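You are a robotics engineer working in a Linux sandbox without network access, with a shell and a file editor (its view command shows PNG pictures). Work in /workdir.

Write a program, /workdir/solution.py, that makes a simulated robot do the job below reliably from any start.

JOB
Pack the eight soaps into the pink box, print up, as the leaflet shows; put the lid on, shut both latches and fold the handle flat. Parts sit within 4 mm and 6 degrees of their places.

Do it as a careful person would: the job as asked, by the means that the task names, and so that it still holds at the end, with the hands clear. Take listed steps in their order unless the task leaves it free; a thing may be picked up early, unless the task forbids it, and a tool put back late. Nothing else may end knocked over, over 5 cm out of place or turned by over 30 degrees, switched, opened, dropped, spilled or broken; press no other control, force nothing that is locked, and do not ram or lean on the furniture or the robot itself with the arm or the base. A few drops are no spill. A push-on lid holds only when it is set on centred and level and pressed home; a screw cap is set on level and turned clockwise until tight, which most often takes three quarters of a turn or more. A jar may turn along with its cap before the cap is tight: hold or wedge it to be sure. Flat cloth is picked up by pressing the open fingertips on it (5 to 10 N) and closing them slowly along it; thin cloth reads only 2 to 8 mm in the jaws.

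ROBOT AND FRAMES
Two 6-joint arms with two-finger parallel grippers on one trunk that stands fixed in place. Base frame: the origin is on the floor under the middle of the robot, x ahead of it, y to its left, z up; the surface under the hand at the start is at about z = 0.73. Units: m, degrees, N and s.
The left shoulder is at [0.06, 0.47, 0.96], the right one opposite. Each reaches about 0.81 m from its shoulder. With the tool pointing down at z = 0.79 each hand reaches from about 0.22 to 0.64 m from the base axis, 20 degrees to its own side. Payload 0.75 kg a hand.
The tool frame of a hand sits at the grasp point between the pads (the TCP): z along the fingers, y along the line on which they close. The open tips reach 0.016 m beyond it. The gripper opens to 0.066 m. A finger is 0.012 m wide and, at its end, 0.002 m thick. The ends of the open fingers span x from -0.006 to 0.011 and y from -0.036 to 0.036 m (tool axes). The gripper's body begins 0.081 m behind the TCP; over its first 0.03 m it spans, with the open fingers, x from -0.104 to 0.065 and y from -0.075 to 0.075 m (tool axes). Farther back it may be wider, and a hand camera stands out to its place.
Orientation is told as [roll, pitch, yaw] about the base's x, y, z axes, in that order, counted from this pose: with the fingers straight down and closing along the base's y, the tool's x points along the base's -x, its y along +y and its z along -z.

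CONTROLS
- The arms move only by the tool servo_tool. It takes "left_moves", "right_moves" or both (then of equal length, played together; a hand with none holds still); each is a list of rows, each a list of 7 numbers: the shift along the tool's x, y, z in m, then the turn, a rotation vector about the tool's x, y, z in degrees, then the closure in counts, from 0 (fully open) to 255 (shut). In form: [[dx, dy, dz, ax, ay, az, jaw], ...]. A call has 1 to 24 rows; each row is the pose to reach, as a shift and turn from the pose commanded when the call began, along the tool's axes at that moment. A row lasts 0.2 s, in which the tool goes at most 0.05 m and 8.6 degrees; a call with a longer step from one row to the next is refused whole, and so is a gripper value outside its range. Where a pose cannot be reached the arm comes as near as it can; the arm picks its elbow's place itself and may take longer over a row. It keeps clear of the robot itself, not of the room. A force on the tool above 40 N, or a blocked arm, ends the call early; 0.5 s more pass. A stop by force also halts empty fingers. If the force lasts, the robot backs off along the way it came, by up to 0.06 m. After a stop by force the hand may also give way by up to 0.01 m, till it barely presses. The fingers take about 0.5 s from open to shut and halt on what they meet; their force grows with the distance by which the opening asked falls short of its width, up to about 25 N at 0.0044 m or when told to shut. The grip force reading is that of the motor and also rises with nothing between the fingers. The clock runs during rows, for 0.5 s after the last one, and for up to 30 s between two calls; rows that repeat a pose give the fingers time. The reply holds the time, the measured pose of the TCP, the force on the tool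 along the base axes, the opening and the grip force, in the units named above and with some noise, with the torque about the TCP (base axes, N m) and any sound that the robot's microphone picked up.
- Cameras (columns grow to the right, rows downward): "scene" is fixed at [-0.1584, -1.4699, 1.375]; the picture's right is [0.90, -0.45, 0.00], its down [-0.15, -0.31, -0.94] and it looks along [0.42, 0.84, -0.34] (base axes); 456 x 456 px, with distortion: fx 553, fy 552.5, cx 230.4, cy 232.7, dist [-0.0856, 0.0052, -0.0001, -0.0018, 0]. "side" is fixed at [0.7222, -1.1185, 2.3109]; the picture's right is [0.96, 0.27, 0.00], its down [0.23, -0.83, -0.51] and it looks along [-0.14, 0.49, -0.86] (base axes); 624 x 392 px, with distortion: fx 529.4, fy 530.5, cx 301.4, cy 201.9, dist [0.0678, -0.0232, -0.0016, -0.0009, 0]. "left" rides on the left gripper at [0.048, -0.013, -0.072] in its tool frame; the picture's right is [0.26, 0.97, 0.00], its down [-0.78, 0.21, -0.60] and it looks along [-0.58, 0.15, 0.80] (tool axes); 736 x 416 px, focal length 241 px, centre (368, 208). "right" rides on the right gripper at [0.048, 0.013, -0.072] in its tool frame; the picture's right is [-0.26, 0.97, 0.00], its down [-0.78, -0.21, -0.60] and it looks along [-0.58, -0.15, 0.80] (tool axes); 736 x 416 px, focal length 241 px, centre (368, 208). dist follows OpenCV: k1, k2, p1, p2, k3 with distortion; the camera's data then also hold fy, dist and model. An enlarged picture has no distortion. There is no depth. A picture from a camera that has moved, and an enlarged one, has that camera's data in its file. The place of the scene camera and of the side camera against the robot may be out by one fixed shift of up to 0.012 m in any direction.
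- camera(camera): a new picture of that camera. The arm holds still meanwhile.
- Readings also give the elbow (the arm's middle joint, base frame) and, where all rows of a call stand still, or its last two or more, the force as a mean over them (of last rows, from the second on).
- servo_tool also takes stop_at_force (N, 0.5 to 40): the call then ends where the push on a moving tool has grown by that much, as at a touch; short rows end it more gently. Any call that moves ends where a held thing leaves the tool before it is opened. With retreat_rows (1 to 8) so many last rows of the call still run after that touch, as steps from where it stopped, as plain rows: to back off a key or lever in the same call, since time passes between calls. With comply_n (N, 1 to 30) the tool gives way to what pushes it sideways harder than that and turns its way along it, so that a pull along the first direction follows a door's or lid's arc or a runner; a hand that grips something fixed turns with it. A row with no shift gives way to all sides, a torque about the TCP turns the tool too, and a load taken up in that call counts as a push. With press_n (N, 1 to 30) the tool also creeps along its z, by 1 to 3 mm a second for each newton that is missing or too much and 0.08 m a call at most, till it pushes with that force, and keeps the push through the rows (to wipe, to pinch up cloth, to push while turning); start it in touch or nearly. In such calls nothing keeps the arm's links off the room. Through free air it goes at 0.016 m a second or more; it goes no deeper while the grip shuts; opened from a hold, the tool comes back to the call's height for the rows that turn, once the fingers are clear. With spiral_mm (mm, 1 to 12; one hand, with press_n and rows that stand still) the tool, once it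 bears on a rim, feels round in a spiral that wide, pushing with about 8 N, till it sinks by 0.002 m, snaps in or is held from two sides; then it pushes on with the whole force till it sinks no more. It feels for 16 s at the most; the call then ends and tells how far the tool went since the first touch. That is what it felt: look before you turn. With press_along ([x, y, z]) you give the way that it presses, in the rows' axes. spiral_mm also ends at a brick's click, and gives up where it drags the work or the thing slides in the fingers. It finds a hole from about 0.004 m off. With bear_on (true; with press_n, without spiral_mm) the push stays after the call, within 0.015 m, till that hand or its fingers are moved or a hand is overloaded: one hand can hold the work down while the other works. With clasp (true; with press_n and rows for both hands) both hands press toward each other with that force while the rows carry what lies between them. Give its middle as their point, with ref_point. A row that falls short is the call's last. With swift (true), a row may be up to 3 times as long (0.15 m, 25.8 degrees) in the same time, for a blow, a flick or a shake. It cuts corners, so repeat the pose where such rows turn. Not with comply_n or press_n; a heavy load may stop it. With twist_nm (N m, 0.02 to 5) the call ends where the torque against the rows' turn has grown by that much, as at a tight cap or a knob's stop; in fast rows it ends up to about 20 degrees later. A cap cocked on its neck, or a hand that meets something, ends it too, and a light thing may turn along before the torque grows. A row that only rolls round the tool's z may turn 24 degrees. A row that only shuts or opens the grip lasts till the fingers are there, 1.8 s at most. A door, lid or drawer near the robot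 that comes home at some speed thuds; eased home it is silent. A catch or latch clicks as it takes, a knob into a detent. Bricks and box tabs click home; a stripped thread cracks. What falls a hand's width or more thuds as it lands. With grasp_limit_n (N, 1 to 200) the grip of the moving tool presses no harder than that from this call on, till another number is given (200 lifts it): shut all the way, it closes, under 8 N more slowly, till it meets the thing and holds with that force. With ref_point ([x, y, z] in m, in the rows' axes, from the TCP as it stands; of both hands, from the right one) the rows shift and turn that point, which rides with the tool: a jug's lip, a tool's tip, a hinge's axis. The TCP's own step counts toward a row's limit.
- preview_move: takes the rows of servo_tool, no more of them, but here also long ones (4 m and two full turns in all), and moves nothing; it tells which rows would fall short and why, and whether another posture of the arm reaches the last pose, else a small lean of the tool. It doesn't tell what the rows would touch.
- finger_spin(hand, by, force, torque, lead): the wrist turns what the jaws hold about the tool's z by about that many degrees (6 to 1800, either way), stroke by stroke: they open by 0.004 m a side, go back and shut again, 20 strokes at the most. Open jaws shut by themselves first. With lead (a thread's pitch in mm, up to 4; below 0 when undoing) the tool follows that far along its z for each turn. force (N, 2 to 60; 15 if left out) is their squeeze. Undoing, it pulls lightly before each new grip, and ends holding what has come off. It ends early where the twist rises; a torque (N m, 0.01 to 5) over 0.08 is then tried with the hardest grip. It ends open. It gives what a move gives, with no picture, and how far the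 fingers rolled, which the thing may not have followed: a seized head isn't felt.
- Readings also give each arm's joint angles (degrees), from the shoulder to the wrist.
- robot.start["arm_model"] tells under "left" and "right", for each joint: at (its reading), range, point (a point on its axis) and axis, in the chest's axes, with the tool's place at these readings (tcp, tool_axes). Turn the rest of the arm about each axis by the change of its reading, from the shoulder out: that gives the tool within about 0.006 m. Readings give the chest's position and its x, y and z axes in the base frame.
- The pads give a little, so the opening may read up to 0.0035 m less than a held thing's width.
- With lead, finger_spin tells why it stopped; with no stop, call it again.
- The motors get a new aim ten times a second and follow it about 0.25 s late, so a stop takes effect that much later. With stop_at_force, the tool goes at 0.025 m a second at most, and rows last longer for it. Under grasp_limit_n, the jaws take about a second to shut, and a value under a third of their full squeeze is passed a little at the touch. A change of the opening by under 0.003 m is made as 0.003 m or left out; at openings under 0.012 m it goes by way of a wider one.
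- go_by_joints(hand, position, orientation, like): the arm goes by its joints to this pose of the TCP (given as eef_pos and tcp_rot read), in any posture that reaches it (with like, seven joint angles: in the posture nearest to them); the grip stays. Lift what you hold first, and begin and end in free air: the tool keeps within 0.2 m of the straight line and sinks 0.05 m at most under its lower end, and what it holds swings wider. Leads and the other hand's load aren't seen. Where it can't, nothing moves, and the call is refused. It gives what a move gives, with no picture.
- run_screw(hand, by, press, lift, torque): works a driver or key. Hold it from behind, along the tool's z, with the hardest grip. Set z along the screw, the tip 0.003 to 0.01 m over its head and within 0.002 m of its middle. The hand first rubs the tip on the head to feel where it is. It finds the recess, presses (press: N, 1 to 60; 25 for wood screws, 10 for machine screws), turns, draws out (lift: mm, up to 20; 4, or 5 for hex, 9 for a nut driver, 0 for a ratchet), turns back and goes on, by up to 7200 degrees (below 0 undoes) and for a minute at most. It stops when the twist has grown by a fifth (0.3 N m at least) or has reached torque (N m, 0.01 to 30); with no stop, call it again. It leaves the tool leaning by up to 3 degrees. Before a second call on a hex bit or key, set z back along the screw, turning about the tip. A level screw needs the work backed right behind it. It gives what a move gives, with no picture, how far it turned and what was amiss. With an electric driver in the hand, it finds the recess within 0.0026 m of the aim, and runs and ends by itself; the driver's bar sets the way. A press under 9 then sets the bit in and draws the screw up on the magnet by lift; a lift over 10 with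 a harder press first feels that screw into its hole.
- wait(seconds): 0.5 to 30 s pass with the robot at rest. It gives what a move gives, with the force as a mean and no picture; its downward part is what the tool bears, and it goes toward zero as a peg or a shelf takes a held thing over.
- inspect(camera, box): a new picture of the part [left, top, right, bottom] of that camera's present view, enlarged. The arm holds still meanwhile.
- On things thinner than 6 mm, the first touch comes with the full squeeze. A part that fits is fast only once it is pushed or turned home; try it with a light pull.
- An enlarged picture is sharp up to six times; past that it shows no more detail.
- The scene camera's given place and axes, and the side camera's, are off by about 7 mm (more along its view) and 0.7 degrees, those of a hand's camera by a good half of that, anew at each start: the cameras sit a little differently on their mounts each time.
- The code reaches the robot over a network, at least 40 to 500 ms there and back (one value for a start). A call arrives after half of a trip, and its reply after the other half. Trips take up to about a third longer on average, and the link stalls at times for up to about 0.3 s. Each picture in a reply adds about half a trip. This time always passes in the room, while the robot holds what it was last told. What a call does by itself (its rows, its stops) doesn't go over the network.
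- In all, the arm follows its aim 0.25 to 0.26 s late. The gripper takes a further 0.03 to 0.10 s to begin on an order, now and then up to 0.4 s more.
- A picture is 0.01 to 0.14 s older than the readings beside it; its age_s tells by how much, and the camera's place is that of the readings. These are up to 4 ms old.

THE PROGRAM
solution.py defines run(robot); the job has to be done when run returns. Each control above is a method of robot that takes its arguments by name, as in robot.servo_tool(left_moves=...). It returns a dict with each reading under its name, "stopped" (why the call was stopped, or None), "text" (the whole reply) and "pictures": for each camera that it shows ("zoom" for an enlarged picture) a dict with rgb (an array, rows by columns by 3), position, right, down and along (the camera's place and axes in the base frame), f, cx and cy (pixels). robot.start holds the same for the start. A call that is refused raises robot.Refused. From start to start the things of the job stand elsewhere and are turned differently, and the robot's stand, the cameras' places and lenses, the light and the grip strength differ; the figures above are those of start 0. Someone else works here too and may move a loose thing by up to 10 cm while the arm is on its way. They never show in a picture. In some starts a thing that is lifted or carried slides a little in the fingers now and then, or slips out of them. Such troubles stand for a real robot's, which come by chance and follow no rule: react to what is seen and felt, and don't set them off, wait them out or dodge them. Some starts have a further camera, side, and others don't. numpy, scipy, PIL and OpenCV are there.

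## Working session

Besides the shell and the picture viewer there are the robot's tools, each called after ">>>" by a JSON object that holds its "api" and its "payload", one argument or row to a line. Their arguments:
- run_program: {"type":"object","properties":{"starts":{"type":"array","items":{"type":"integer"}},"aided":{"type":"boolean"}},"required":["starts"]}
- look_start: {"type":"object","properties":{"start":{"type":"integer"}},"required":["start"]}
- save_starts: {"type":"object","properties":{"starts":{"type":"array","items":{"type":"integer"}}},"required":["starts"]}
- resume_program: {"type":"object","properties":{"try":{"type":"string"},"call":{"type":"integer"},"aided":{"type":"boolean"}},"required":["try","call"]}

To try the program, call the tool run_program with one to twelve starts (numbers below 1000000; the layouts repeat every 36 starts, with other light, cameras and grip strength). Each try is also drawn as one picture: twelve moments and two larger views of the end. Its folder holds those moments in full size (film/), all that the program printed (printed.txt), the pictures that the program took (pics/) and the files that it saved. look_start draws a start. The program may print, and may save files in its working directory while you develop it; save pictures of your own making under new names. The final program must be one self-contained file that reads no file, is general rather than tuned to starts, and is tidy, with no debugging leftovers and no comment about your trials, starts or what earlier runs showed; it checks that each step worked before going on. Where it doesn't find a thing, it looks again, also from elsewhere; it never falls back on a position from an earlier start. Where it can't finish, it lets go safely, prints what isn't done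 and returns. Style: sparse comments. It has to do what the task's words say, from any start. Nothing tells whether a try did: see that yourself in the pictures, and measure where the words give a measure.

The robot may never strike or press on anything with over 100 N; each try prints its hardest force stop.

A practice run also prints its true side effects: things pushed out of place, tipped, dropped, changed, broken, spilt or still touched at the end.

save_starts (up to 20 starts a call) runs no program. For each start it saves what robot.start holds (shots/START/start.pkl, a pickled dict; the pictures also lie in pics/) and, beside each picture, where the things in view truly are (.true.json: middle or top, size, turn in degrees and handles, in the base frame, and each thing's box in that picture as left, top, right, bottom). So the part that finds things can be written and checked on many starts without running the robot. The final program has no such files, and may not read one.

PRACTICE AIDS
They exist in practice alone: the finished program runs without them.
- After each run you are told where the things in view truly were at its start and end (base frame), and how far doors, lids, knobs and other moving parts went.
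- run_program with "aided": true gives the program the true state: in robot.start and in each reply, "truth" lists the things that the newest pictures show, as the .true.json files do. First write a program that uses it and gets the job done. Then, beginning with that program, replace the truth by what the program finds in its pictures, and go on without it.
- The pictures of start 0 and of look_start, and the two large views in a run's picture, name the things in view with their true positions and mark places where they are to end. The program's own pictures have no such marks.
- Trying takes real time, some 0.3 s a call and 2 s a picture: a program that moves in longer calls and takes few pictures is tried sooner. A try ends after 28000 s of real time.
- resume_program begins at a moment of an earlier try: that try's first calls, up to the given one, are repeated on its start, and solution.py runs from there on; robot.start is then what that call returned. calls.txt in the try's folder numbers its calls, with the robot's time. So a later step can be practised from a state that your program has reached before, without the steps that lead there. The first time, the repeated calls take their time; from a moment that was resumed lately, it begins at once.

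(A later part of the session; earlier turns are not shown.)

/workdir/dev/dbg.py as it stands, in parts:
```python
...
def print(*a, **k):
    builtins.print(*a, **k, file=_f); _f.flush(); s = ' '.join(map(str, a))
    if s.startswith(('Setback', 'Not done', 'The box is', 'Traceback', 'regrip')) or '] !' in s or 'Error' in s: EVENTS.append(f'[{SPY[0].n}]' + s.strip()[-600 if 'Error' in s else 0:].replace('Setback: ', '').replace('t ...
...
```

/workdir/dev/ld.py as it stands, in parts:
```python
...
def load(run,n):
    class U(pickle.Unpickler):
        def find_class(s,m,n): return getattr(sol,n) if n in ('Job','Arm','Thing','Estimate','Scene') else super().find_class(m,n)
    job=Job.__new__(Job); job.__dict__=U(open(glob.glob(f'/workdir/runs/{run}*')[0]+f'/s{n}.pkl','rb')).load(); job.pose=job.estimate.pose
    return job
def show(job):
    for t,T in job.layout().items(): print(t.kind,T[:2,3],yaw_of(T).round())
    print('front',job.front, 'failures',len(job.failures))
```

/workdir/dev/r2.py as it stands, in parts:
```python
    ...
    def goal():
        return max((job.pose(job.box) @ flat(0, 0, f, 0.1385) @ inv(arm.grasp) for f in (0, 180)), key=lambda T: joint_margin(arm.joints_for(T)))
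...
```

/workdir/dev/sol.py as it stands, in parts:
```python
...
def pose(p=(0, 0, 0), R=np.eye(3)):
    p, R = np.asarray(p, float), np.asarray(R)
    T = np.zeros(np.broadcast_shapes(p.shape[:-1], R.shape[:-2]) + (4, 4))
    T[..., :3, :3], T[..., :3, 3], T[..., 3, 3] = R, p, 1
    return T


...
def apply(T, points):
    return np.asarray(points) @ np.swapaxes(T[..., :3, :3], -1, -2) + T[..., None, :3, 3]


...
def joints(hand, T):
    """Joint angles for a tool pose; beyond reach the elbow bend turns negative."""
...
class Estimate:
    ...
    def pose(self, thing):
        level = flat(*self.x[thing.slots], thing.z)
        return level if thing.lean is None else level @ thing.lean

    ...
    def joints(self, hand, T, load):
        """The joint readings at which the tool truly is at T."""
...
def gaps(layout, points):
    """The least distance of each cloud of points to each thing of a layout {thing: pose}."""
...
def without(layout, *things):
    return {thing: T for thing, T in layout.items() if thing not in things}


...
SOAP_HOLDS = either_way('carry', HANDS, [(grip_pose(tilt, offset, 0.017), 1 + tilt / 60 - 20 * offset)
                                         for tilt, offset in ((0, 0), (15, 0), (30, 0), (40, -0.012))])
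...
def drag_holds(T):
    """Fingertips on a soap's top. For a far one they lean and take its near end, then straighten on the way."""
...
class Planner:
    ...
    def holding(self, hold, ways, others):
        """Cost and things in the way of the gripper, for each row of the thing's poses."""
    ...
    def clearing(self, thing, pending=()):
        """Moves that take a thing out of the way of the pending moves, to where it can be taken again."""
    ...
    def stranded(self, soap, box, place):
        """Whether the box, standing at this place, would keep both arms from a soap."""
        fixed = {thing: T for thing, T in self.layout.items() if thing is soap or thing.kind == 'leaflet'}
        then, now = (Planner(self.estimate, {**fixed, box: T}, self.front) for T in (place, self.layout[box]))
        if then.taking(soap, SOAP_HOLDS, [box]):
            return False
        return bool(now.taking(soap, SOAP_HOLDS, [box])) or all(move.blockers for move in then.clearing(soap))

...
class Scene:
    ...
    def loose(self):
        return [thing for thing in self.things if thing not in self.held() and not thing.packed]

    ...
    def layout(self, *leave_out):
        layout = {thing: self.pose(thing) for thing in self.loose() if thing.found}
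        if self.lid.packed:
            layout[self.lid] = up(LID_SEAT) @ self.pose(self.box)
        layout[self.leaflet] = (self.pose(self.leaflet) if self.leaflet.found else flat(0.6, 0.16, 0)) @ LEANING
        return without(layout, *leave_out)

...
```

```bash
cd /workdir/dev; cat t_plan.py | head -40; (time python t_plan.py 34 35 14 > /tmp/tp1.txt 2>&1 &) ; (python t_plan.py 16 20 11 32 > /tmp/tp2.txt 2>&1); sleep 20; cat /tmp/tp1.txt /tmp/tp2.txt
```

```text
import sys,pickle,time; sys.path[:0]=['/workdir/dev','/workdir']
from sol import *; from layouts import truth
KIND={35:'red',44:'green',30:'cream'}
def world(s):
    E=Estimate(); L={}
    for t in truth(s):
        k={'soap pack':KIND.get(round(t.get('size',[0,0,0])[2]*1000)),'storage box':'box','soap box lid':'lid'}.get(t['name'])
        if k: th=E.new_thing(k); L[th]=flat(t['centre'][0]+.008,t['centre'][1],t['yaw'],th.z)
    front=min(apply(T,BODY[t.kind][:20] if t.kind=='box' else BODY[t.kind])[:,0].min() for t,T in L.items())
    back=max(apply(T,BODY[t.kind])[:,0].max() for t,T in L.items() if T[1,3]>-.1)
    L[E.new_thing('leaflet')]=flat(back+.012,.16,0)@LEANING
    return E,L,front
if __name__=='__main__':
  for s in map(int,sys.argv[1:]):
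    E,L,front=world(s); box=[t for t in L if t.kind=='box'][0]; log=[]; t0=time.time()
    def do(m):
        log.append(f'{m.thing.kind[0]}:{m.hold.how[0]}{m.hold.hand[0].upper()}'+(f'({m.goal[0,3]:.2f},{m.goal[1,3]:.2f},{yaw_of(m.goal):.0f})' if m.thing.kind in('box','lid') else '')); L[m.thing]=m.goal
    ok=True
    for i in range(14):
        P=Planner(E,L,front); g=P.places(box,np.arange(.38,.53,.02),np.arange(-.32,-.21,.02),[82,90,98,-82,-90,-98]); g=g[handy(shift(.015,-.012)@g)]
        if handy(L[box]) and not any(P.stranded(t,box,L[box]) for t in L if t.kind in SOAP): break
        m=P.toward_box_place(box,g,12*norm(g[:,:2,3]-[.43,-.27])+np.abs(wrap(yaw_of(g)-95,180))/20)
        if m is None: ok=False; log.append('NOBOX'); break
        do(m)
    else: ok=False
    for k,grip in [('red',(15,.016,.013))]*2+[('green',(9,.007,.013))]+[(k,(0,0,.015)) for k in('red','red','green','cream','cream')]:
        if not ok: break
        for i in range(8):
            m=Planner(E,L,front).toward_pick([t for t in L if t.kind==k],either_way('carry',['right'],[(grip_pose(*grip),1)]),[box])
            if m is None: ok=False; log.append('NO'+k); break
            if m.goal is None: log.append(k.upper()[0]+'!'); del L[m.thing]; break
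            do(m)
        else: ok=False
    for i in range(8):
        if not ok: break
        m=Planner(E,L,front).toward_pick([t for t in L if t.kind=='lid'],LID_HOLDS,[box])
        if m is None: ok=False; log.append('NOLID'); break
        if m.goal is None: break
        do(m)
    print(s,ok,f'{time.time()-t0:.0f}s',' '.join(log),flush=True)
34 True 53s b:sR(0.38,-0.22,-98) r:cL R! r:cL R! g:cL G! r:cL R! r:dL R! g:dL G! c:cL C! c:cL C!
35 True 37s r:cR b:sR(0.40,-0.26,-82) R! R! G! r:cL R! r:dL R! g:cL G! c:cL C! c:cL C!
14 True 70s r:cR r:cR b:sR(0.42,-0.26,98) R! R! g:cL G! r:cL R! r:dL r:cL R! g:dR G! c:cL C! c:cL C!
16 True 31s g:cR b:sR(0.38,-0.26,-82) R! R! G! r:cR R! r:cL R! g:cL G! c:cL C! c:cL C!
20 True 37s b:sR(0.42,-0.26,-82) R! r:cL R! G! r:cL R! r:cR R! g:cL G! c:cL C! c:cL C!
11 True 69s r:cR c:cL r:dR g:cR b:sR(0.63,-0.37,168) g:cR l:cR(0.54,-0.70,-118) r:cL r:dR b:sR(0.44,-0.28,-82) R! r:cL R! G! r:cL R! r:cL R! g:cL G! c:cL C! c:dL c:cL C!
32 True 38s b:sR(0.44,-0.28,98) R! r:cL R! G! r:cL R! r:dL R! g:cL G! c:cL C! c:cL C!
real	2m41.095s
user	2m38.217s
sys	0m1.322s
```

>>> {"api": "run_program", "payload": {
  "starts": [214,215,194,196,200,191,212,195,208,198,197,181],
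  "aided": true
}}

```text
start 214: the program ran to its end; ended at 1079 s after 621 calls; force stops 0; side effects: none; picture: runs/028_start214/film.png
truly, at the start (base frame, m): storage box middle [0.392, -0.137, 0.805], turned -90.0 degrees; soap pack middle [0.223, 0.287, 0.747], turned -82.0 degrees; soap pack middle [0.433, 0.105, 0.747], turned -90.0 degrees; soap pack middle [0.539, 0.306, 0.745], turned -75.0 degrees; soap pack middle [0.241, -0.072, 0.752], turned -82.0 degrees; soap pack middle [0.43, 0.249, 0.752], turned -82.0 degrees; soap pack middle [0.271, 0.117, 0.747], turned 129.0 degrees; soap pack middle [0.542, 0.128, 0.747], turned -108.0 degrees; soap pack middle [0.322, 0.263, 0.745], turned -98.0 degrees; soap box lid middle [0.536, -0.511, 0.741], turned 138.0 degrees; pink box left latch middle [0.392, 0.019, 0.841], turned to 168.0 degrees (shut 0.0, open 168.0); pink box right latch middle [0.393, -0.292, 0.841], turned to 168.0 degrees (shut 0.0, open 168.0)
truly, at the end (base frame, m): storage box middle [0.4, -0.207, 0.805], turned -90.0 degrees; soap pack middle [0.4, -0.137, 0.785], turned 1.0 degrees; soap pack middle [0.4, -0.134, 0.75], turned 1.0 degrees; soap pack middle [0.401, -0.137, 0.818], turned 0.0 degrees; soap pack middle [0.4, -0.206, 0.799], turned -179.0 degrees; soap pack middle [0.401, -0.206, 0.755], turned -180.0 degrees; soap pack middle [0.401, -0.276, 0.75], turned -180.0 degrees; soap pack middle [0.399, -0.277, 0.785], turned 180.0 degrees; soap pack middle [0.4, -0.277, 0.818], turned 0.0 degrees; soap box lid middle [0.401, -0.207, 0.88], turned 90.0 degrees; pink box right latch middle [0.4, -0.37, 0.87], turned to 0.0 degrees (shut 0.0, open 168.0); soap lid carry handle middle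 [0.426, -0.206, 0.887], turned to -0.0 degrees (shut 0.0, open 90.0)
truly, parts that move: pink box left latch turns from 0 (shut) to 168 (open) degrees: 168 at the start, 0 to 168 on the way, 0 at the end; pink box right latch turns from 0 (shut) to 168 (open) degrees: 168 at the start, -0 to 168 on the way, 0 at the end; soap lid carry handle turns from 0 (shut) to 90 (open) degrees: 90 at the start, -0 to 90 on the way, -0 at the end
[115]regrip [0. 9. 0.] 0.005137241867804648; [180]regrip [12.   18.    0.02] 0.0021730480144968867; [376]cream soap lies elsewhere; [528][528] ! heard: click; [564][564] ! heard: click; [577]handle is not seen; [621]The box is packed and shut. wall 1096

start 215: the program ran to its end; ended at 905 s after 590 calls; force stops 0; side effects: none; picture: runs/028_start215/film.png
truly, at the start (base frame, m): storage box middle [0.325, -0.233, 0.805], turned -88.0 degrees; soap pack middle [0.229, 0.176, 0.747], turned -91.0 degrees; soap pack middle [0.373, 0.046, 0.747], turned 91.0 degrees; soap pack middle [0.547, 0.309, 0.745], turned -118.0 degrees; soap pack middle [0.255, 0.033, 0.752], turned 81.0 degrees; soap pack middle [0.429, 0.271, 0.752], turned -105.0 degrees; soap pack middle [0.567, -0.188, 0.747], turned 92.0 degrees; soap pack middle [0.502, 0.002, 0.747], turned -101.0 degrees; soap pack middle [0.31, 0.176, 0.745], turned -91.0 degrees; soap box lid middle [0.426, -0.59, 0.741], turned -176.0 degrees; pink box left latch middle [0.321, -0.077, 0.841], turned to 168.0 degrees (shut 0.0, open 168.0); pink box right latch middle [0.329, -0.389, 0.841], turned to 168.0 degrees (shut 0.0, open 168.0)
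truly, at the end (base frame, m): storage box middle [0.402, -0.272, 0.805], turned -82.0 degrees; soap pack middle [0.413, -0.343, 0.785], turned -172.0 degrees; soap pack middle [0.414, -0.343, 0.818], turned 9.0 degrees; soap pack middle [0.403, -0.273, 0.755], turned 9.0 degrees; soap pack middle [0.402, -0.272, 0.799], turned -171.0 degrees; soap pack middle [0.393, -0.203, 0.75], turned 10.0 degrees; soap pack middle [0.393, -0.203, 0.818], turned 8.0 degrees; soap box lid middle [0.4, -0.271, 0.88], turned 98.0 degrees; pink box right latch middle [0.425, -0.434, 0.87], turned to 0.0 degrees (shut 0.0, open 168.0); soap lid carry handle middle [0.425, -0.268, 0.887], turned to -0.0 degrees (shut 0.0, open 90.0)
truly, parts that move: pink box left latch turns from 0 (shut) to 168 (open) degrees: 168 at the start, -0 to 168 on the way, 0 at the end; pink box right latch turns from 0 (shut) to 168 (open) degrees: 168 at the start, 0 to 168 on the way, 0 at the end; soap lid carry handle turns from 0 (shut) to 90 (open) degrees: 90 at the start, -0 to 92 on the way, -0 at the end
[89]regrip [0.    9.    0.005] 0.005137241867804648; [281][281] ! stopped in row 1 (right hand): held thing left tool; commanded pose is now measured one; [281]right arm was stopped; [458][458] ! heard: click; [504]a latch has not shut; [540][540] ! heard: click; [590]The box is packed and shut. wall 877

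start 194: the program ran to its end; ended at 1092 s after 625 calls; force stops 0; side effects: none; picture: runs/028_start194/film.png
truly, at the start (base frame, m): storage box middle [0.411, -0.313, 0.805], turned 177.0 degrees; soap pack middle [0.232, 0.173, 0.747], turned -94.0 degrees; soap pack middle [0.426, 0.032, 0.747], turned -81.0 degrees; soap pack middle [0.531, 0.154, 0.745], turned -87.0 degrees; soap pack middle [0.23, 0.017, 0.752], turned -80.0 degrees; soap pack middle [0.434, 0.193, 0.752], turned 89.0 degrees; soap pack middle [0.442, -0.114, 0.747], turned -119.0 degrees; soap pack middle [0.548, -0.041, 0.747], turned 92.0 degrees; soap pack middle [0.327, 0.141, 0.745], turned -92.0 degrees; soap box lid middle [0.49, -0.62, 0.741], turned 149.0 degrees; pink box right latch middle [0.255, -0.306, 0.841], turned to 168.0 degrees (shut 0.0, open 168.0); pink box left latch middle [0.567, -0.32, 0.841], turned to 168.0 degrees (shut 0.0, open 168.0)
truly, at the end (base frame, m): storage box middle [0.411, -0.282, 0.805], turned 99.0 degrees; soap pack middle [0.399, -0.213, 0.785], turned -171.0 degrees; soap pack middle [0.423, -0.352, 0.818], turned 10.0 degrees; soap pack middle [0.412, -0.283, 0.755], turned -170.0 degrees; soap pack middle [0.411, -0.282, 0.799], turned -170.0 degrees; soap pack middle [0.4, -0.214, 0.75], turned 10.0 degrees; soap pack middle [0.422, -0.352, 0.75], turned 9.0 degrees; soap pack middle [0.401, -0.213, 0.818], turned 9.0 degrees; soap box lid middle [0.412, -0.283, 0.88], turned 99.0 degrees; pink box left latch middle [0.437, -0.443, 0.87], turned to 0.0 degrees (shut 0.0, open 168.0); soap lid carry handle middle [0.436, -0.278, 0.887], turned to -0.0 degrees (shut 0.0, open 90.0)
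truly, parts that move: pink box right latch turns from 0 (shut) to 168 (open) degrees: 168 at the start, -0 to 168 on the way, 0 at the end; pink box left latch turns from 0 (shut) to 168 (open) degrees: 168 at the start, -0 to 168 on the way, 0 at the end; soap lid carry handle turns from 0 (shut) to 90 (open) degrees: 90 at the start, -0 to 92 on the way, -0 at the end
[108]regrip [0.    9.    0.005] 0.005137241867804648; [161]regrip [-14.    21.     0.03] 0.0029283104982899266; [503][503] ! heard: click; [545]a latch has not shut; [581][581] ! heard: click; [625]The box is packed and shut. wall 1056

start 196: the program ran to its end; ended at 1055 s after 649 calls; force stops 0; side effects: none; picture: runs/028_start196/film.png
truly, at the start (base frame, m): storage box middle [0.444, -0.268, 0.805], turned 4.0 degrees; soap pack middle [0.23, 0.084, 0.747], turned 78.0 degrees; soap pack middle [0.426, 0.005, 0.747], turned -92.0 degrees; soap pack middle [0.529, 0.241, 0.745], turned -97.0 degrees; soap pack middle [0.349, -0.102, 0.752], turned -180.0 degrees; soap pack middle [0.447, 0.14, 0.752], turned -92.0 degrees; soap pack middle [0.325, 0.008, 0.747], turned -93.0 degrees; soap pack middle [0.526, -0.081, 0.747], turned -114.0 degrees; soap pack middle [0.352, 0.206, 0.745], turned -79.0 degrees; soap box lid middle [0.476, -0.601, 0.741], turned 55.0 degrees; pink box left latch middle [0.289, -0.279, 0.841], turned to 168.0 degrees (shut 0.0, open 168.0); soap lid carry handle middle [0.477, -0.6, 0.773], turned to 90.0 degrees (shut 0.0, open 90.0); leaflet middle [0.706, 0.115, 0.863], turned -91.0 degrees
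truly, at the end (base frame, m): storage box middle [0.374, -0.257, 0.805], turned -81.0 degrees; soap pack middle [0.384, -0.325, 0.785], turned 8.0 degrees; soap pack middle [0.384, -0.328, 0.75], turned -172.0 degrees; soap pack middle [0.384, -0.327, 0.818], turned -172.0 degrees; soap pack middle [0.374, -0.257, 0.755], turned 9.0 degrees; soap pack middle [0.374, -0.258, 0.799], turned 9.0 degrees; soap pack middle [0.363, -0.186, 0.75], turned -172.0 degrees; soap pack middle [0.363, -0.188, 0.785], turned 8.0 degrees; soap pack middle [0.364, -0.189, 0.818], turned 9.0 degrees; soap box lid middle [0.374, -0.257, 0.88], turned -81.0 degrees; pink box right latch middle [0.398, -0.418, 0.87], turned to 0.0 degrees (shut 0.0, open 168.0); soap lid carry handle middle [0.35, -0.261, 0.887], turned to -0.0 degrees (shut 0.0, open 90.0)
truly, parts that move: pink box left latch turns from 0 (shut) to 168 (open) degrees: 168 at the start, 0 to 168 on the way, 0 at the end; soap lid carry handle turns from 0 (shut) to 90 (open) degrees: 90 at the start, -0 to 92 on the way, -0 at the end; pink box right latch turns from 0 (shut) to 168 (open) degrees: 167.9 at the start, -0 to 167.9 on the way, 0 at the end
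[84]regrip [0.    9.    0.005] 0.005137241867804648; [127]green soap lies elsewhere; [273][273] ! heard: thud; [273][273] ! stopped in row 11 (right hand): held thing left tool; commanded pose is now measured one; [273]right arm was stopped; [502]lid lay askew; [571][571] ! heard: click; [603][603] ! heard: click; [649]The box is packed and shut. wall 1002

start 200: the program ran to its end; ended at 932 s after 564 calls; force stops 0; side effects: none; picture: runs/028_start200/film.png
truly, at the start (base frame, m): storage box middle [0.433, -0.252, 0.805], turned -154.0 degrees; soap pack middle [0.24, 0.259, 0.747], turned -120.0 degrees; soap pack middle [0.414, 0.066, 0.747], turned -88.0 degrees; soap pack middle [0.517, 0.195, 0.745], turned -102.0 degrees; soap pack middle [0.243, 0.035, 0.752], turned 88.0 degrees; soap pack middle [0.422, 0.214, 0.752], turned -87.0 degrees; soap pack middle [0.327, 0.039, 0.747], turned -92.0 degrees; soap pack middle [0.527, 0.061, 0.747], turned -153.0 degrees; soap pack middle [0.336, 0.205, 0.745], turned -91.0 degrees; soap box lid middle [0.401, -0.593, 0.741], turned 30.0 degrees; pink box right latch middle [0.293, -0.32, 0.841], turned to 168.0 degrees (shut 0.0, open 168.0)
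truly, at the end (base frame, m): storage box middle [0.425, -0.263, 0.805], turned -84.0 degrees; soap pack middle [0.418, -0.192, 0.75], turned -175.0 degrees; soap pack middle [0.418, -0.193, 0.785], turned -174.0 degrees; soap pack middle [0.419, -0.193, 0.818], turned 6.0 degrees; soap pack middle [0.425, -0.263, 0.755], turned -174.0 degrees; soap pack middle [0.425, -0.262, 0.799], turned 6.0 degrees; soap pack middle [0.433, -0.333, 0.75], turned -175.0 degrees; soap pack middle [0.432, -0.332, 0.785], turned 5.0 degrees; soap pack middle [0.433, -0.333, 0.818], turned 6.0 degrees; soap box lid middle [0.427, -0.263, 0.88], turned -84.0 degrees; pink box right latch middle [0.442, -0.425, 0.87], turned to 0.0 degrees (shut 0.0, open 168.0); soap lid carry handle middle [0.402, -0.265, 0.887], turned to -0.0 degrees (shut 0.0, open 90.0)
truly, parts that move: pink box right latch turns from 0 (shut) to 168 (open) degrees: 168 at the start, -0 to 168 on the way, 0 at the end; soap lid carry handle turns from 0 (shut) to 90 (open) degrees: 90 at the start, -0 to 92 on the way, -0 at the end; pink box left latch turns from 0 (shut) to 168 (open) degrees: 168 at the start, 0 to 168 on the way, 0 at the end
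[68]regrip [0.    9.    0.005] 0.005137241867804648; [111]red soap lies elsewhere; [474][474] ! heard: click; [516][516] ! heard: click; [564]The box is packed and shut. wall 947

start 191: the program ran to its end; ended at 1147 s after 688 calls; force stops 0; side effects: none; picture: runs/028_start191/film.png
truly, at the start (base frame, m): storage box middle [0.622, -0.324, 0.805], turned -167.0 degrees; soap pack middle [0.386, 0.2, 0.747], turned 65.0 degrees; soap pack middle [0.601, -0.091, 0.747], turned -89.0 degrees; soap pack middle [0.695, 0.166, 0.745], turned -107.0 degrees; soap pack middle [0.389, -0.134, 0.752], turned 81.0 degrees; soap pack middle [0.586, 0.184, 0.752], turned -88.0 degrees; soap pack middle [0.51, -0.058, 0.747], turned -85.0 degrees; soap pack middle [0.68, -0.099, 0.747], turned 94.0 degrees; soap pack middle [0.5, 0.09, 0.745], turned -81.0 degrees; soap box lid middle [0.578, -0.658, 0.741], turned -93.0 degrees; pink box right latch middle [0.47, -0.358, 0.841], turned to 168.0 degrees (shut 0.0, open 168.0)
truly, at the end (base frame, m): storage box middle [0.438, -0.319, 0.805], turned -85.0 degrees; soap pack middle [0.432, -0.249, 0.785], turned 5.0 degrees; soap pack middle [0.444, -0.39, 0.818], turned -175.0 degrees; soap pack middle [0.438, -0.319, 0.755], turned 6.0 degrees; soap pack middle [0.438, -0.319, 0.799], turned 6.0 degrees; soap pack middle [0.432, -0.248, 0.75], turned 5.0 degrees; soap pack middle [0.445, -0.389, 0.785], turned 6.0 degrees; soap pack middle [0.433, -0.249, 0.818], turned -175.0 degrees; soap box lid middle [0.437, -0.32, 0.88], turned -85.0 degrees; pink box right latch middle [0.453, -0.481, 0.87], turned to 0.0 degrees (shut 0.0, open 168.0); soap lid carry handle middle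 [0.412, -0.322, 0.887], turned to -0.0 degrees (shut 0.0, open 90.0); pink box left latch middle [0.423, -0.156, 0.87], turned to 0.0 degrees (shut 0.0, open 168.0)
truly, parts that move: pink box right latch turns from 0 (shut) to 168 (open) degrees: 168 at the start, -0 to 168 on the way, 0 at the end; soap lid carry handle turns from 0 (shut) to 90 (open) degrees: 90 at the start, -0 to 92 on the way, -0 at the end; pink box left latch turns from 0 (shut) to 168 (open) degrees: 168 at the start, -0 to 168 on the way, 0 at the end
[92]green soap lies elsewhere; [125]regrip [0.    9.    0.005] 0.005137241867804648; [605][605] ! heard: click; [646][646] ! heard: click; [688]The box is packed and shut. wall 1112

start 212: the program ran to its end; ended at 1035 s after 583 calls; force stops 0; side effects: none; picture: runs/028_start212/film.png
truly, at the start (base frame, m): storage box middle [0.555, -0.302, 0.805], turned 46.0 degrees; soap pack middle [0.305, 0.222, 0.747], turned -94.0 degrees; soap pack middle [0.486, 0.036, 0.747], turned -92.0 degrees; soap pack middle [0.59, 0.228, 0.745], turned 109.0 degrees; soap pack middle [0.295, -0.048, 0.752], turned -76.0 degrees; soap pack middle [0.47, 0.175, 0.752], turned -92.0 degrees; soap pack middle [0.392, -0.009, 0.747], turned -97.0 degrees; soap pack middle [0.616, -0.005, 0.747], turned -83.0 degrees; soap pack middle [0.392, 0.152, 0.745], turned -86.0 degrees; soap box lid middle [0.443, -0.609, 0.741], turned 3.0 degrees; pink box left latch middle [0.446, -0.414, 0.841], turned to 168.0 degrees (shut 0.0, open 168.0)
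truly, at the end (base frame, m): storage box middle [0.455, -0.28, 0.805], turned 98.0 degrees; soap pack middle [0.447, -0.209, 0.75], turned 6.0 degrees; soap pack middle [0.465, -0.35, 0.785], turned -172.0 degrees; soap pack middle [0.447, -0.211, 0.818], turned 8.0 degrees; soap pack middle [0.455, -0.28, 0.755], turned 8.0 degrees; soap pack middle [0.456, -0.28, 0.799], turned 8.0 degrees; soap pack middle [0.464, -0.349, 0.75], turned -173.0 degrees; soap pack middle [0.447, -0.212, 0.785], turned -173.0 degrees; soap pack middle [0.465, -0.349, 0.818], turned 8.0 degrees; soap box lid middle [0.455, -0.28, 0.88], turned -82.0 degrees; pink box left latch middle [0.477, -0.442, 0.87], turned to 0.0 degrees (shut 0.0, open 168.0); soap lid carry handle middle [0.43, -0.283, 0.887], turned to -0.0 degrees (shut 0.0, open 90.0)
truly, parts that move: pink box left latch turns from 0 (shut) to 168 (open) degrees: 168 at the start, -0 to 168 on the way, 0 at the end; soap lid carry handle turns from 0 (shut) to 90 (open) degrees: 90 at the start, -0 to 92 on the way, -0 at the end; pink box right latch turns from 0 (shut) to 168 (open) degrees: 168 at the start, 0 to 168 on the way, 0 at the end
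[71]regrip [0. 9. 0.] 0.005137241867804648; [169]red soap lies elsewhere; [239]a finger landed on red soap; [287][287] ! stopped in row 7 (right hand): held thing left tool; commanded pose is now measured one; [287]right arm was stopped; [330][330] ! stopped in row 13 (left hand): held thing left tool; commanded pose is now measured one; [330]left arm was stopped; [494][494] ! heard: click; [530][530] ! heard: click; [583]The box is packed and shut. wall 998

start 195: the program ran to its end; ended at 1035 s after 644 calls; force stops 0; side effects: none; picture: runs/028_start195/film.png
truly, at the start (base frame, m): storage box middle [0.452, -0.234, 0.805], turned 15.0 degrees; soap pack middle [0.297, 0.239, 0.747], turned -98.0 degrees; soap pack middle [0.498, -0.029, 0.747], turned 10.0 degrees; soap pack middle [0.647, 0.282, 0.745], turned 81.0 degrees; soap pack middle [0.283, 0.039, 0.752], turned -100.0 degrees; soap pack middle [0.497, 0.258, 0.752], turned -140.0 degrees; soap pack middle [0.386, 0.038, 0.747], turned -88.0 degrees; soap pack middle [0.628, 0.052, 0.747], turned -103.0 degrees; soap pack middle [0.383, 0.17, 0.745], turned -94.0 degrees; soap box lid middle [0.569, -0.6, 0.741], turned -36.0 degrees; pink box left latch middle [0.301, -0.274, 0.841], turned to 168.0 degrees (shut 0.0, open 168.0)
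truly, at the end (base frame, m): storage box middle [0.447, -0.23, 0.805], turned 99.0 degrees; soap pack middle [0.458, -0.301, 0.75], turned -172.0 degrees; soap pack middle [0.437, -0.16, 0.818], turned 9.0 degrees; soap pack middle [0.447, -0.229, 0.799], turned 9.0 degrees; soap pack middle [0.437, -0.16, 0.75], turned -171.0 degrees; soap pack middle [0.436, -0.161, 0.785], turned 9.0 degrees; soap pack middle [0.458, -0.3, 0.818], turned 10.0 degrees; soap box lid middle [0.448, -0.23, 0.88], turned 99.0 degrees; pink box left latch middle [0.472, -0.391, 0.87], turned to 0.0 degrees (shut 0.0, open 168.0); soap lid carry handle middle [0.473, -0.226, 0.887], turned to -0.0 degrees (shut 0.0, open 90.0)
truly, parts that move: pink box left latch turns from 0 (shut) to 168 (open) degrees: 168 at the start, -0 to 168 on the way, 0 at the end; soap lid carry handle turns from 0 (shut) to 90 (open) degrees: 90 at the start, -0 to 92 on the way, -0 at the end; pink box right latch turns from 0 (shut) to 168 (open) degrees: 168 at the start, 0 to 168 on the way, 0 at the end
[99]regrip [0. 9. 0.] 0.004217319821692059; [135][135] ! stopped in row 5 (right hand): held thing left tool; commanded pose is now measured one; [135]right arm was stopped; [196]regrip [0. 3. 0.] 0.0043693217413882934; [227][227] ! stopped in row 24 (left hand): held thing left tool; commanded pose is now measured one; [227]left arm was stopped; [228][228] ! stopped in row 1 (left hand): held thing left tool; commanded pose is now measured one; [228]left arm was stopped; [556][556] ! heard: click; [594][594] ! heard: click; [644]The box is packed and shut. wall 1035

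start 208: the program ran to its end; ended at 997 s after 635 calls; force stops 0; side effects: none; picture: runs/028_start208/film.png
truly, at the start (base frame, m): storage box middle [0.488, -0.218, 0.805], turned -91.0 degrees; soap pack middle [0.335, 0.199, 0.747], turned -79.0 degrees; soap pack middle [0.699, -0.201, 0.747], turned -89.0 degrees; soap pack middle [0.621, 0.227, 0.745], turned -101.0 degrees; soap pack middle [0.322, -0.039, 0.752], turned 91.0 degrees; soap pack middle [0.526, 0.224, 0.752], turned -82.0 degrees; soap pack middle [0.442, 0.029, 0.747], turned 93.0 degrees; soap pack middle [0.57, 0.049, 0.747], turned 40.0 degrees; soap pack middle [0.43, 0.212, 0.745], turned -103.0 degrees; soap box lid middle [0.548, -0.617, 0.741], turned 144.0 degrees; pink box right latch middle [0.485, -0.374, 0.841], turned to 168.0 degrees (shut 0.0, open 168.0)
truly, at the end (base frame, m): storage box middle [0.422, -0.261, 0.805], turned -82.0 degrees; soap pack middle [0.413, -0.189, 0.75], turned -172.0 degrees; soap pack middle [0.413, -0.19, 0.785], turned 8.0 degrees; soap pack middle [0.412, -0.191, 0.818], turned -171.0 degrees; soap pack middle [0.423, -0.26, 0.755], turned -171.0 degrees; soap pack middle [0.423, -0.261, 0.799], turned 9.0 degrees; soap pack middle [0.433, -0.33, 0.785], turned -172.0 degrees; soap pack middle [0.434, -0.33, 0.818], turned 9.0 degrees; soap box lid middle [0.422, -0.26, 0.88], turned 98.0 degrees; pink box right latch middle [0.446, -0.422, 0.87], turned to 0.0 degrees (shut 0.0, open 168.0); soap lid carry handle middle [0.447, -0.257, 0.887], turned to -0.0 degrees (shut 0.0, open 90.0)
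truly, parts that move: pink box right latch turns from 0 (shut) to 168 (open) degrees: 168 at the start, -0 to 168 on the way, 0 at the end; soap lid carry handle turns from 0 (shut) to 90 (open) degrees: 90 at the start, -0 to 92 on the way, -0 at the end; pink box left latch turns from 0 (shut) to 168 (open) degrees: 168 at the start, -0 to 168 on the way, 0 at the end
[136]regrip [0.    9.    0.005] 0.005137241867804648; [213][213] ! stopped in row 9 (right hand): held thing left tool; commanded pose is now measured one; [213]right arm was stopped; [438]a finger landed on cream soap; [555][555] ! heard: click; [590][590] ! heard: click; [635]The box is packed and shut. wall 1031

start 198: the program ran to its end; ended at 949 s after 527 calls; force stops 0; side effects: none; picture: runs/028_start198/film.png
truly, at the start (base frame, m): storage box middle [0.309, -0.2, 0.805], turned 93.0 degrees; soap pack middle [0.25, 0.228, 0.747], turned -81.0 degrees; soap pack middle [0.502, -0.112, 0.747], turned 161.0 degrees; soap pack middle [0.508, 0.188, 0.745], turned -95.0 degrees; soap pack middle [0.233, 0.07, 0.752], turned -90.0 degrees; soap pack middle [0.42, 0.234, 0.752], turned -95.0 degrees; soap pack middle [0.372, 0.057, 0.747], turned -112.0 degrees; soap pack middle [0.507, 0.075, 0.747], turned -1.0 degrees; soap pack middle [0.336, 0.2, 0.745], turned -90.0 degrees; soap box lid middle [0.426, -0.55, 0.741], turned 159.0 degrees; pink box right latch middle [0.3, -0.045, 0.841], turned to 168.0 degrees (shut 0.0, open 168.0); pink box left latch middle [0.317, -0.356, 0.841], turned to 168.0 degrees (shut 0.0, open 168.0)
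truly, at the end (base frame, m): storage box middle [0.439, -0.236, 0.805], turned 98.0 degrees; soap pack middle [0.448, -0.306, 0.785], turned -172.0 degrees; soap pack middle [0.429, -0.167, 0.75], turned -172.0 degrees; soap pack middle [0.449, -0.306, 0.818], turned 9.0 degrees; soap pack middle [0.438, -0.237, 0.799], turned 8.0 degrees; soap pack middle [0.438, -0.236, 0.755], turned -172.0 degrees; soap pack middle [0.449, -0.308, 0.75], turned -173.0 degrees; soap pack middle [0.428, -0.166, 0.785], turned -172.0 degrees; soap pack middle [0.43, -0.166, 0.818], turned 8.0 degrees; soap box lid middle [0.438, -0.237, 0.88], turned 98.0 degrees; pink box left latch middle [0.462, -0.398, 0.87], turned to 0.0 degrees (shut 0.0, open 168.0); soap lid carry handle middle [0.463, -0.234, 0.887], turned to -0.0 degrees (shut 0.0, open 90.0)
truly, parts that move: pink box right latch turns from 0 (shut) to 168 (open) degrees: 168 at the start, -0 to 168 on the way, 0 at the end; pink box left latch turns from 0 (shut) to 168 (open) degrees: 168 at the start, -0 to 168 on the way, 0 at the end; soap lid carry handle turns from 0 (shut) to 90 (open) degrees: 90 at the start, -0 to 90 on the way, -0 at the end
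[89]regrip [0.    9.    0.005] 0.004860426566032097; [463][463] ! heard: click; [498][498] ! heard: click; [527]The box is packed and shut. wall 870

start 197: the program ran to its end; ended at 781 s after 441 calls; force stops 0; side effects: none; picture: runs/028_start197/film.png
truly, at the start (base frame, m): storage box middle [0.435, -0.258, 0.805], turned 8.0 degrees; soap pack middle [0.235, 0.229, 0.747], turned -96.0 degrees; soap pack middle [0.436, 0.046, 0.747], turned -85.0 degrees; soap pack middle [0.56, -0.071, 0.745], turned 10.0 degrees; soap pack middle [0.245, 0.04, 0.752], turned -95.0 degrees; soap pack middle [0.515, 0.23, 0.752], turned 63.0 degrees; soap pack middle [0.33, 0.065, 0.747], turned -91.0 degrees; soap pack middle [0.534, 0.047, 0.747], turned -111.0 degrees; soap pack middle [0.381, 0.238, 0.745], turned 0.0 degrees; soap box lid middle [0.439, -0.608, 0.741], turned -143.0 degrees; pink box left latch middle [0.281, -0.281, 0.841], turned to 168.0 degrees (shut 0.0, open 168.0)
truly, at the end (base frame, m): storage box middle [0.401, -0.272, 0.805], turned -82.0 degrees; soap pack middle [0.389, -0.203, 0.785], turned 8.0 degrees; soap pack middle [0.39, -0.202, 0.75], turned -172.0 degrees; soap pack middle [0.56, -0.071, 0.745], turned 10.0 degrees; soap pack middle [0.402, -0.271, 0.755], turned -171.0 degrees; soap pack middle [0.401, -0.272, 0.799], turned -172.0 degrees; soap pack middle [0.411, -0.341, 0.75], turned -171.0 degrees; soap pack middle [0.412, -0.341, 0.785], turned 8.0 degrees; soap pack middle [0.411, -0.341, 0.818], turned -171.0 degrees; soap box lid middle [0.439, -0.608, 0.741], turned -143.0 degrees; pink box right latch middle [0.423, -0.426, 0.841], turned to 167.9 degrees (shut 0.0,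 open 168.0); soap lid carry handle middle [0.439, -0.608, 0.773], turned to 90.0 degrees (shut 0.0, open 90.0)
truly, parts that move: pink box left latch turns from 0 (shut) to 168 (open) degrees: 168 at the start, 167.9 to 168 on the way, 167.9 at the end; soap lid carry handle turns from 0 (shut) to 90 (open) degrees: 90 at the start, 90 to 90 on the way, 90 at the end; pink box right latch turns from 0 (shut) to 168 (open) degrees: 168 at the start, 167.9 to 168 on the way, 167.9 at the end
[63]regrip [0. 9. 0.] 0.0049691519273552115; [71]red soap sits badly in fingers; [104]regrip [0.    9.    0.005] 0.005137241867804648; [176]green soap is not where it was; [289][289] ! stopped in row 6 (right hand): held thing left tool; commanded pose is now measured one; [289]right arm was stopped; [402][402] ! stopped in row 4 (right hand): held thing left tool; commanded pose is now measured one; [402]right arm was stopped; [439]no cream soap comes within reach; [439]no cream soap comes within reach; [439]no cream soap comes within reach; [439]no cream soap comes within reach; [439]no cream soap comes within reach; [439]no cream soap comes within reach; [439]no cream soap comes within reach; [439]no cream soap comes within reach; [439]no cream soap comes within reach; [439]no cream soap comes within reach; [441]Not done: packing soaps, putting lid on, seating lid, shutting latches, folding handle wall 791

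start 181: the program ran to its end; ended at 908 s after 596 calls; force stops 0; side effects: none; picture: runs/028_start181/film.png
truly, at the start (base frame, m): storage box middle [0.397, -0.231, 0.805], turned -15.0 degrees; soap pack middle [0.33, 0.398, 0.747], turned -90.0 degrees; soap pack middle [0.486, -0.017, 0.747], turned -3.0 degrees; soap pack middle [0.407, 0.126, 0.745], turned 19.0 degrees; soap pack middle [0.236, 0.127, 0.752], turned -96.0 degrees; soap pack middle [0.479, 0.287, 0.752], turned -58.0 degrees; soap pack middle [0.289, 0.005, 0.747], turned 15.0 degrees; soap pack middle [0.535, 0.09, 0.747], turned -91.0 degrees; soap pack middle [0.343, 0.263, 0.745], turned -90.0 degrees; soap box lid middle [0.448, -0.586, 0.741], turned 68.0 degrees; pink box left latch middle [0.247, -0.191, 0.841], turned to 168.0 degrees (shut 0.0, open 168.0)
truly, at the end (base frame, m): storage box middle [0.432, -0.228, 0.805], turned -80.0 degrees; soap pack middle [0.42, -0.158, 0.785], turned -170.0 degrees; soap pack middle [0.419, -0.158, 0.75], turned 10.0 degrees; soap pack middle [0.42, -0.158, 0.818], turned 10.0 degrees; soap pack middle [0.432, -0.228, 0.755], turned -170.0 degrees; soap pack middle [0.432, -0.228, 0.799], turned 10.0 degrees; soap pack middle [0.443, -0.296, 0.75], turned 10.0 degrees; soap pack middle [0.444, -0.297, 0.785], turned -170.0 degrees; soap pack middle [0.445, -0.296, 0.818], turned 10.0 degrees; soap box lid middle [0.431, -0.228, 0.88], turned 100.0 degrees; pink box right latch middle [0.46, -0.389, 0.87], turned to 0.0 degrees (shut 0.0, open 168.0); soap lid carry handle middle [0.455, -0.223, 0.887], turned to -0.0 degrees (shut 0.0, open 90.0)
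truly, parts that move: pink box left latch turns from 0 (shut) to 168 (open) degrees: 168 at the start, 0 to 168 on the way, 0 at the end; soap lid carry handle turns from 0 (shut) to 90 (open) degrees: 90 at the start, -0 to 92 on the way, -0 at the end; pink box right latch turns from 0 (shut) to 168 (open) degrees: 168 at the start, -0 to 168 on the way, 0 at the end
[87]regrip [0.    9.    0.005] 0.005137241867804648; [176][176] ! stopped in row 7 (left hand): held thing left tool; commanded pose is now measured one; [176]left arm was stopped; [305]green soap is not where it was; [520][520] ! heard: click; [552][552] ! heard: click; [596]The box is packed and shut. wall 914
```

```bash
cd /workdir/dev; cat ld.py lt.py; python lt.py 028_start197 385 441; ls ../runs/028_start197 | head -50
```

```text
import sys,pickle,glob; sys.path[:0]=['/workdir/dev']
import sol; from sol import *
np.set_printoptions(suppress=True, precision=3, linewidth=170)
def load(run,n):
    class U(pickle.Unpickler):
        def find_class(s,m,n): return getattr(sol,n) if n in ('Job','Arm','Thing','Estimate','Scene') else super().find_class(m,n)
    job=Job.__new__(Job); job.__dict__=U(open(glob.glob(f'/workdir/runs/{run}*')[0]+f'/s{n}.pkl','rb')).load(); job.pose=job.estimate.pose
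    return job
def show(job):
    for t,T in job.layout().items(): print(t.kind,T[:2,3],yaw_of(T).round())
    print('front',job.front, 'failures',len(job.failures))
import sys,re,glob
r,a,b=sys.argv[1],int(sys.argv[2]),int(sys.argv[3]); on=False
for l in open(glob.glob(f'/workdir/runs/{r}*')[0]+'/log.txt'):
    m=re.match(r'\s*\[(\d+)\]',l)
    if m: on=a<=int(m[1])<=b
    if on: print(l.rstrip()[:170])
   [392] r sees c0.95
   [401] r sees   tip in cream [ -1.5  -0.2 -16.7] [   0.     0.2 -179.9]
   [402] ! stopped in row 4 (right hand): the held thing left the tool; the commanded pose is now the measured one
Setback: the right arm was stopped
   [407] r sees c0.87 c0.92
   [411] r sees c0.96
   [423] r sees   tip in cream [ -0.7  -0.4 -15. ] [   0.8   -0.  -180. ]
   [426] r sees b0.76  tip in cream [ -0.9  -0.1 -15.5] [   0.2   -0.3 -180. ]
placing [1. 0.] 0.0054
   [434] r sees   tip in cream [ -1.   -0.  -15.7] [   0.1   -1.8 -179.8]
settled [-0.1  1.2  1.1] [0.3 0.4 4.4]
   [436] r sees c0.91
   [439] r sees b0.94 r0.80 g0.85 c0.90 c0.83
PACKED 6 [-0.6 -1.2] 0.1 true (array([-0.3, -1.3,  0. ]), np.float64(1.0))
-- checkpoint 439 cpu 86 wall 751
Setback: no cream soap comes within reach
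Setback: no cream soap comes within reach
Setback: no cream soap comes within reach
Setback: no cream soap comes within reach
Setback: no cream soap comes within reach
Setback: no cream soap comes within reach
Setback: no cream soap comes within reach
Setback: no cream soap comes within reach
Setback: no cream soap comes within reach
Setback: no cream soap comes within reach
Not done: packing the soaps, putting the lid on, seating the lid, shutting the latches, folding the handle
calls.txt
film
film.png
go.pkl
log.pkl
log.txt
pics
printed.txt
s104.pkl
s129.pkl
s173.pkl
s212.pkl
s258.pkl
s28.pkl
s320.pkl
s364.pkl
s439.pkl
s63.pkl
solution.py
```

View /workdir/runs/028_start197/film.png

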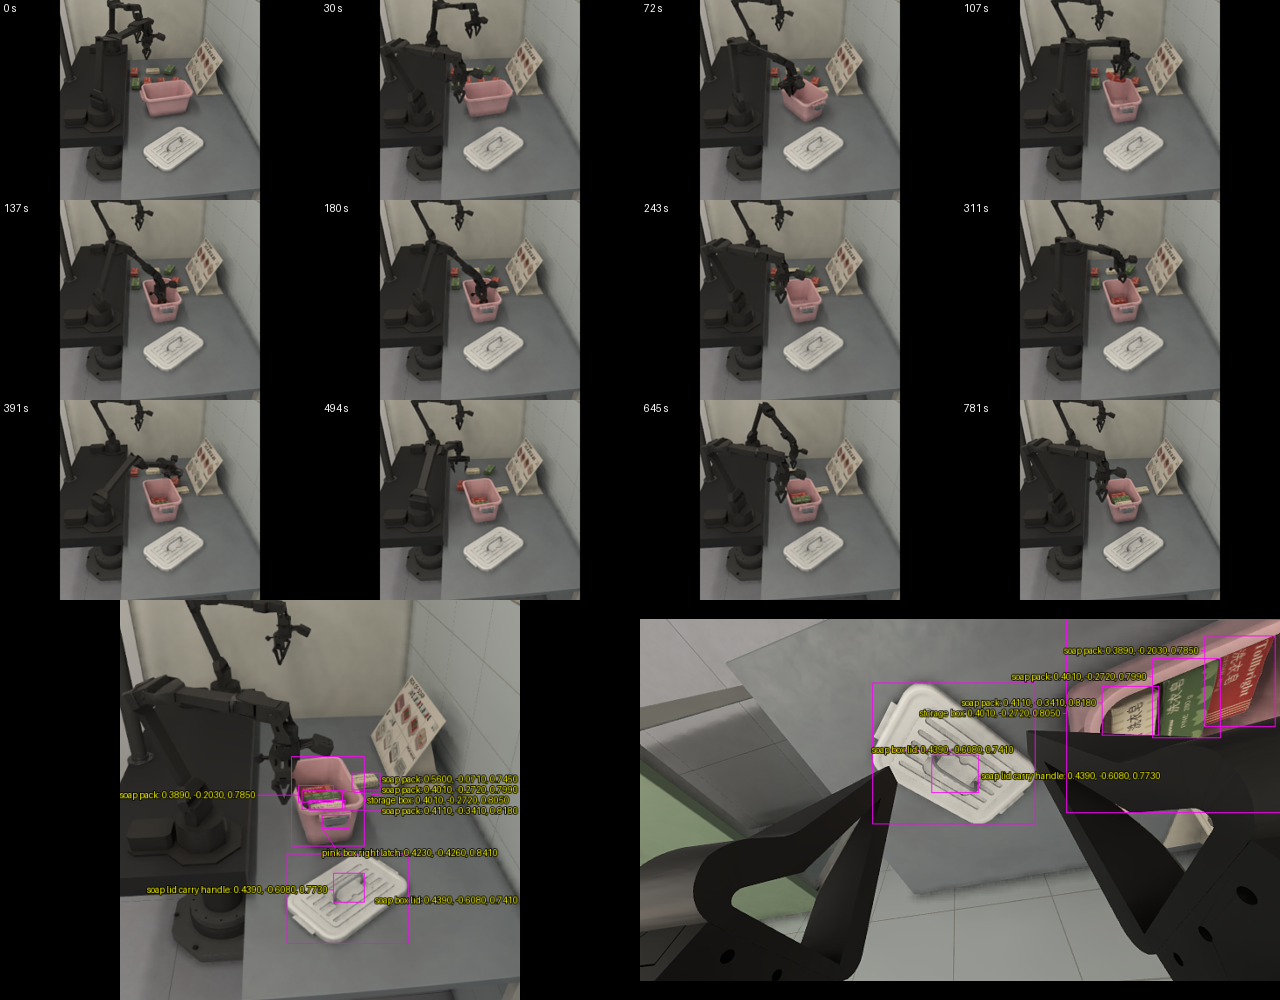

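```bash
cd /workdir/dev; cat > t65.py <<'EOF'
from ld import *
for n in (63,439):
    job=load('028_start197',n); show(job)
    P=Planner(job.estimate,job.layout(),job.front,job.failures)
    s=[t for t in job.loose() if t.kind=='cream' and job.pose(t)[0,3]>.5][0]; here=job.pose(s); others=without(job.layout(),s)
    print('stranded',P.stranded(s,job.box,job.pose(job.box)))
    for h in SOAP_HOLDS+drag_holds(here):
        c,b=P.holding(h,here[None,None],others)
        q=job.estimate.joints(h.hand,here@h.grip,.2)
        if q[2]>5: print(h.how,h.hand,round(h.cost,2),c,[t.kind for t,x in zip(others,b[0]) if x],q.round(), gaps(others,apply(here@h.grip,h.points)).round(3) if n==439 else '')
    print([(m.hold.how,m.hold.hand,m.goal[:2,3],[b.kind for b in m.blockers]) for m in P.clearing(s)])
EOF
python t65.py
```

```text
box [ 0.413 -0.265] 99.0
lid [ 0.46 -0.61] 38.0
red [0.54  0.056] -110.0
red [0.442 0.054] -84.0
red [0.238 0.233] -94.0
green [0.518 0.239] 64.0
cream [ 0.569 -0.061] 11.0
green [0.253 0.044] -94.0
cream [0.384 0.244] 1.0
leaflet [0.739 0.11 ] 0.0
front 0.2063785786001371 failures 0
stranded False
carry right 1.5 [0.501] ['box'] [ 44.  19.  45. -26.  44.  48.] 
carry right 1.91 [0.522] ['box'] [ 46.  24.  60. -51.  32.  74.] 
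drag right 2.75 [inf] [] [39. 11. 20. -2. 69.  1.] 
drag right 3.0 [inf] [] [41.  7. 12. -9. 74. 30.] 
drag right 3.0 [inf] [] [ 37.   6.  10.   5.  75. -27.] 
drag right 3.0 [0.51] ['box'] [39. 25. 53. -2. 35.  1.] 
drag right 3.25 [0.343] ['box'] [ 44.  23.  48. -25.  43.  45.] 
drag right 3.25 [0.222] ['box'] [ 34.  22.  47.  21.  44. -42.] 
drag right 3.12 [0.78] ['box'] [39. 31. 68. -3. 19.  2.] 
drag right 3.37 [0.5] ['box'] [ 45.  28.  63. -42.  32.  63.] 
drag right 3.37 [0.5] ['box'] [ 33.  28.  63.  38.  31. -60.] 
drag right 3.18 [inf] [] [40. 33. 75. -7. 10.  7.] 
drag right 3.43 [0.5] ['box'] [ 47.  30.  69. -57.  28.  79.] 
drag right 3.43 [0.5] ['box'] [ 33.  30.  69.  53.  27. -75.] 
drag right 4.05 [inf] [] [  40.   33.   81. -177.    9.  -93.] 
drag right 4.3 [0.746] ['box'] [  48.   31.   75.  -86.   28. -161.] 
drag right 4.3 [0.514] ['box'] [ 31.  30.  74.  82.  27. -15.] 
drag left 3.12 [inf] [] [-49.   7.  19.   3.  41.   0.] 
drag left 3.18 [0.481] [] [-50.  14.  35.   5.  28.  -3.] 
drag left 3.43 [inf] [] [-44.   9.  25. -26.  41.  47.] 
drag left 3.43 [inf] [] [-56.   6.  19.  32.  45. -47.] 
drag left 4.05 [0.957] ['box', 'red'] [-51.  17.  46.  12.  13.  80.] 
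drag left 4.3 [0.993] ['red'] [-43.  13.  38. -45.  30. 156.] 
drag left 4.3 [inf] [] [-57.  10.  32.  49.  36.  26.] 
[('carry', 'right', array([0.35, 0.05]), ['box']), ('drag', 'left', array([0.369, 0.039]), ['red', 'red']), ('drag', 'left', array([0.549, 0.139]), ['red']), ('carry', 'right', array([0.369, 0.039]), ['box', 'red']), ('carry', 'right', array([0.31, 0.01]), ['box', 'green']), ('carry', 'right', array([ 0.59, -0.43]), ['box', 'lid']), ('carry', 'right', array([0.35, 0.17]), ['box', 'cream']), ('drag', 'left', array([0.474, 0.139]), ['red', 'red', 'green']), ('drag', 'right', array([0.369, 0.039]), ['box', 'red', 'red']), ('drag', 'right', array([ 0.569, -0.041]), ['box', 'red']), ('drag', 'left', array([0.474, 0.139]), ['box', 'red', 'red', 'green'])]
box [ 0.412 -0.266] 99.0
lid [ 0.458 -0.611] 38.0
cream [ 0.569 -0.063] 11.0
leaflet [0.739 0.11 ] 0.0
front 0.2063785786001371 failures 3
stranded True
carry right 1.5 [0.485] ['box'] [ 44.  19.  45. -26.  44.  48.] [0.006 0.315 0.089]
carry right 1.91 [0.526] ['box'] [ 46.  24.  60. -51.  32.  74.] [-0.007  0.308  0.101]
drag right 2.75 [inf] [] [39. 11. 21. -2. 68.  1.] [0.013 0.33  0.096]
drag right 3.0 [inf] [] [41.  8. 14. -9. 74. 30.] [0.018 0.326 0.098]
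drag right 3.0 [inf] [] [ 37.   8.  14.   5.  73. -27.] [0.023 0.321 0.086]
drag right 3.0 [0.482] ['box'] [39. 25. 53. -3. 35.  2.] [0.003 0.309 0.096]
drag right 3.25 [0.316] ['box'] [ 44.  22.  48. -25.  44.  45.] [0.011 0.317 0.101]
drag right 3.25 [0.181] ['box'] [ 34.  23.  48.  20.  43. -42.] [0.015 0.292 0.093]
drag right 3.12 [0.768] ['box'] [40. 31. 68. -5. 19.  4.] [-0.02   0.291  0.113]
drag right 3.37 [0.5] ['box'] [ 46.  28.  62. -42.  32.  64.] [-0.002  0.306  0.117]
drag right 3.37 [0.5] ['box'] [ 34.  28.  63.  37.  31. -59.] [-0.002  0.273  0.109]
drag right 3.18 [inf] [] [ 40.  33.  75. -11.  10.  11.] [-0.033  0.283  0.123]
drag right 3.43 [0.5] ['box'] [ 47.  30.  69. -57.  29.  79.] [-0.008  0.303  0.127]
drag right 3.43 [0.521] ['box'] [ 33.  31.  70.  52.  26. -75.] [-0.015  0.265  0.119]
drag right 4.05 [inf] [] [  40.   33.   81. -177.    8.  -93.] [-0.012  0.237  0.128]
drag right 4.3 [0.765] ['box'] [  48.   30.   75.  -85.   27. -162.] [-0.03   0.264  0.131]
drag right 4.3 [0.524] ['box'] [ 31.  30.  74.  81.  26. -14.] [-0.019  0.243  0.126]
drag left 3.12 [inf] [] [-49.   5.  16.   3.  43.   0.] [0.037 0.385 0.106]
drag left 3.18 [inf] [] [-50.  13.  33.   5.  30.  -3.] [0.028 0.384 0.121]
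drag left 3.43 [inf] [] [-44.   8.  22. -26.  42.  46.] [0.057 0.388 0.11 ]
drag left 3.43 [inf] [] [-56.   5.  17.  32.  47. -46.] [-0.001  0.352  0.126]
drag left 4.05 [0.511] ['box'] [-51.  16.  44.  12.  14.  80.] [0.012 0.391 0.128]
drag left 4.3 [inf] [] [-44.  12.  37. -45.  30. 155.] [0.066 0.393 0.124]
drag left 4.3 [inf] [] [-57.   9.  30.  49.  37.  26.] [-0.009  0.341  0.13 ]
[('carry', 'right', array([0.39, 0.05]), ['box'])]
```

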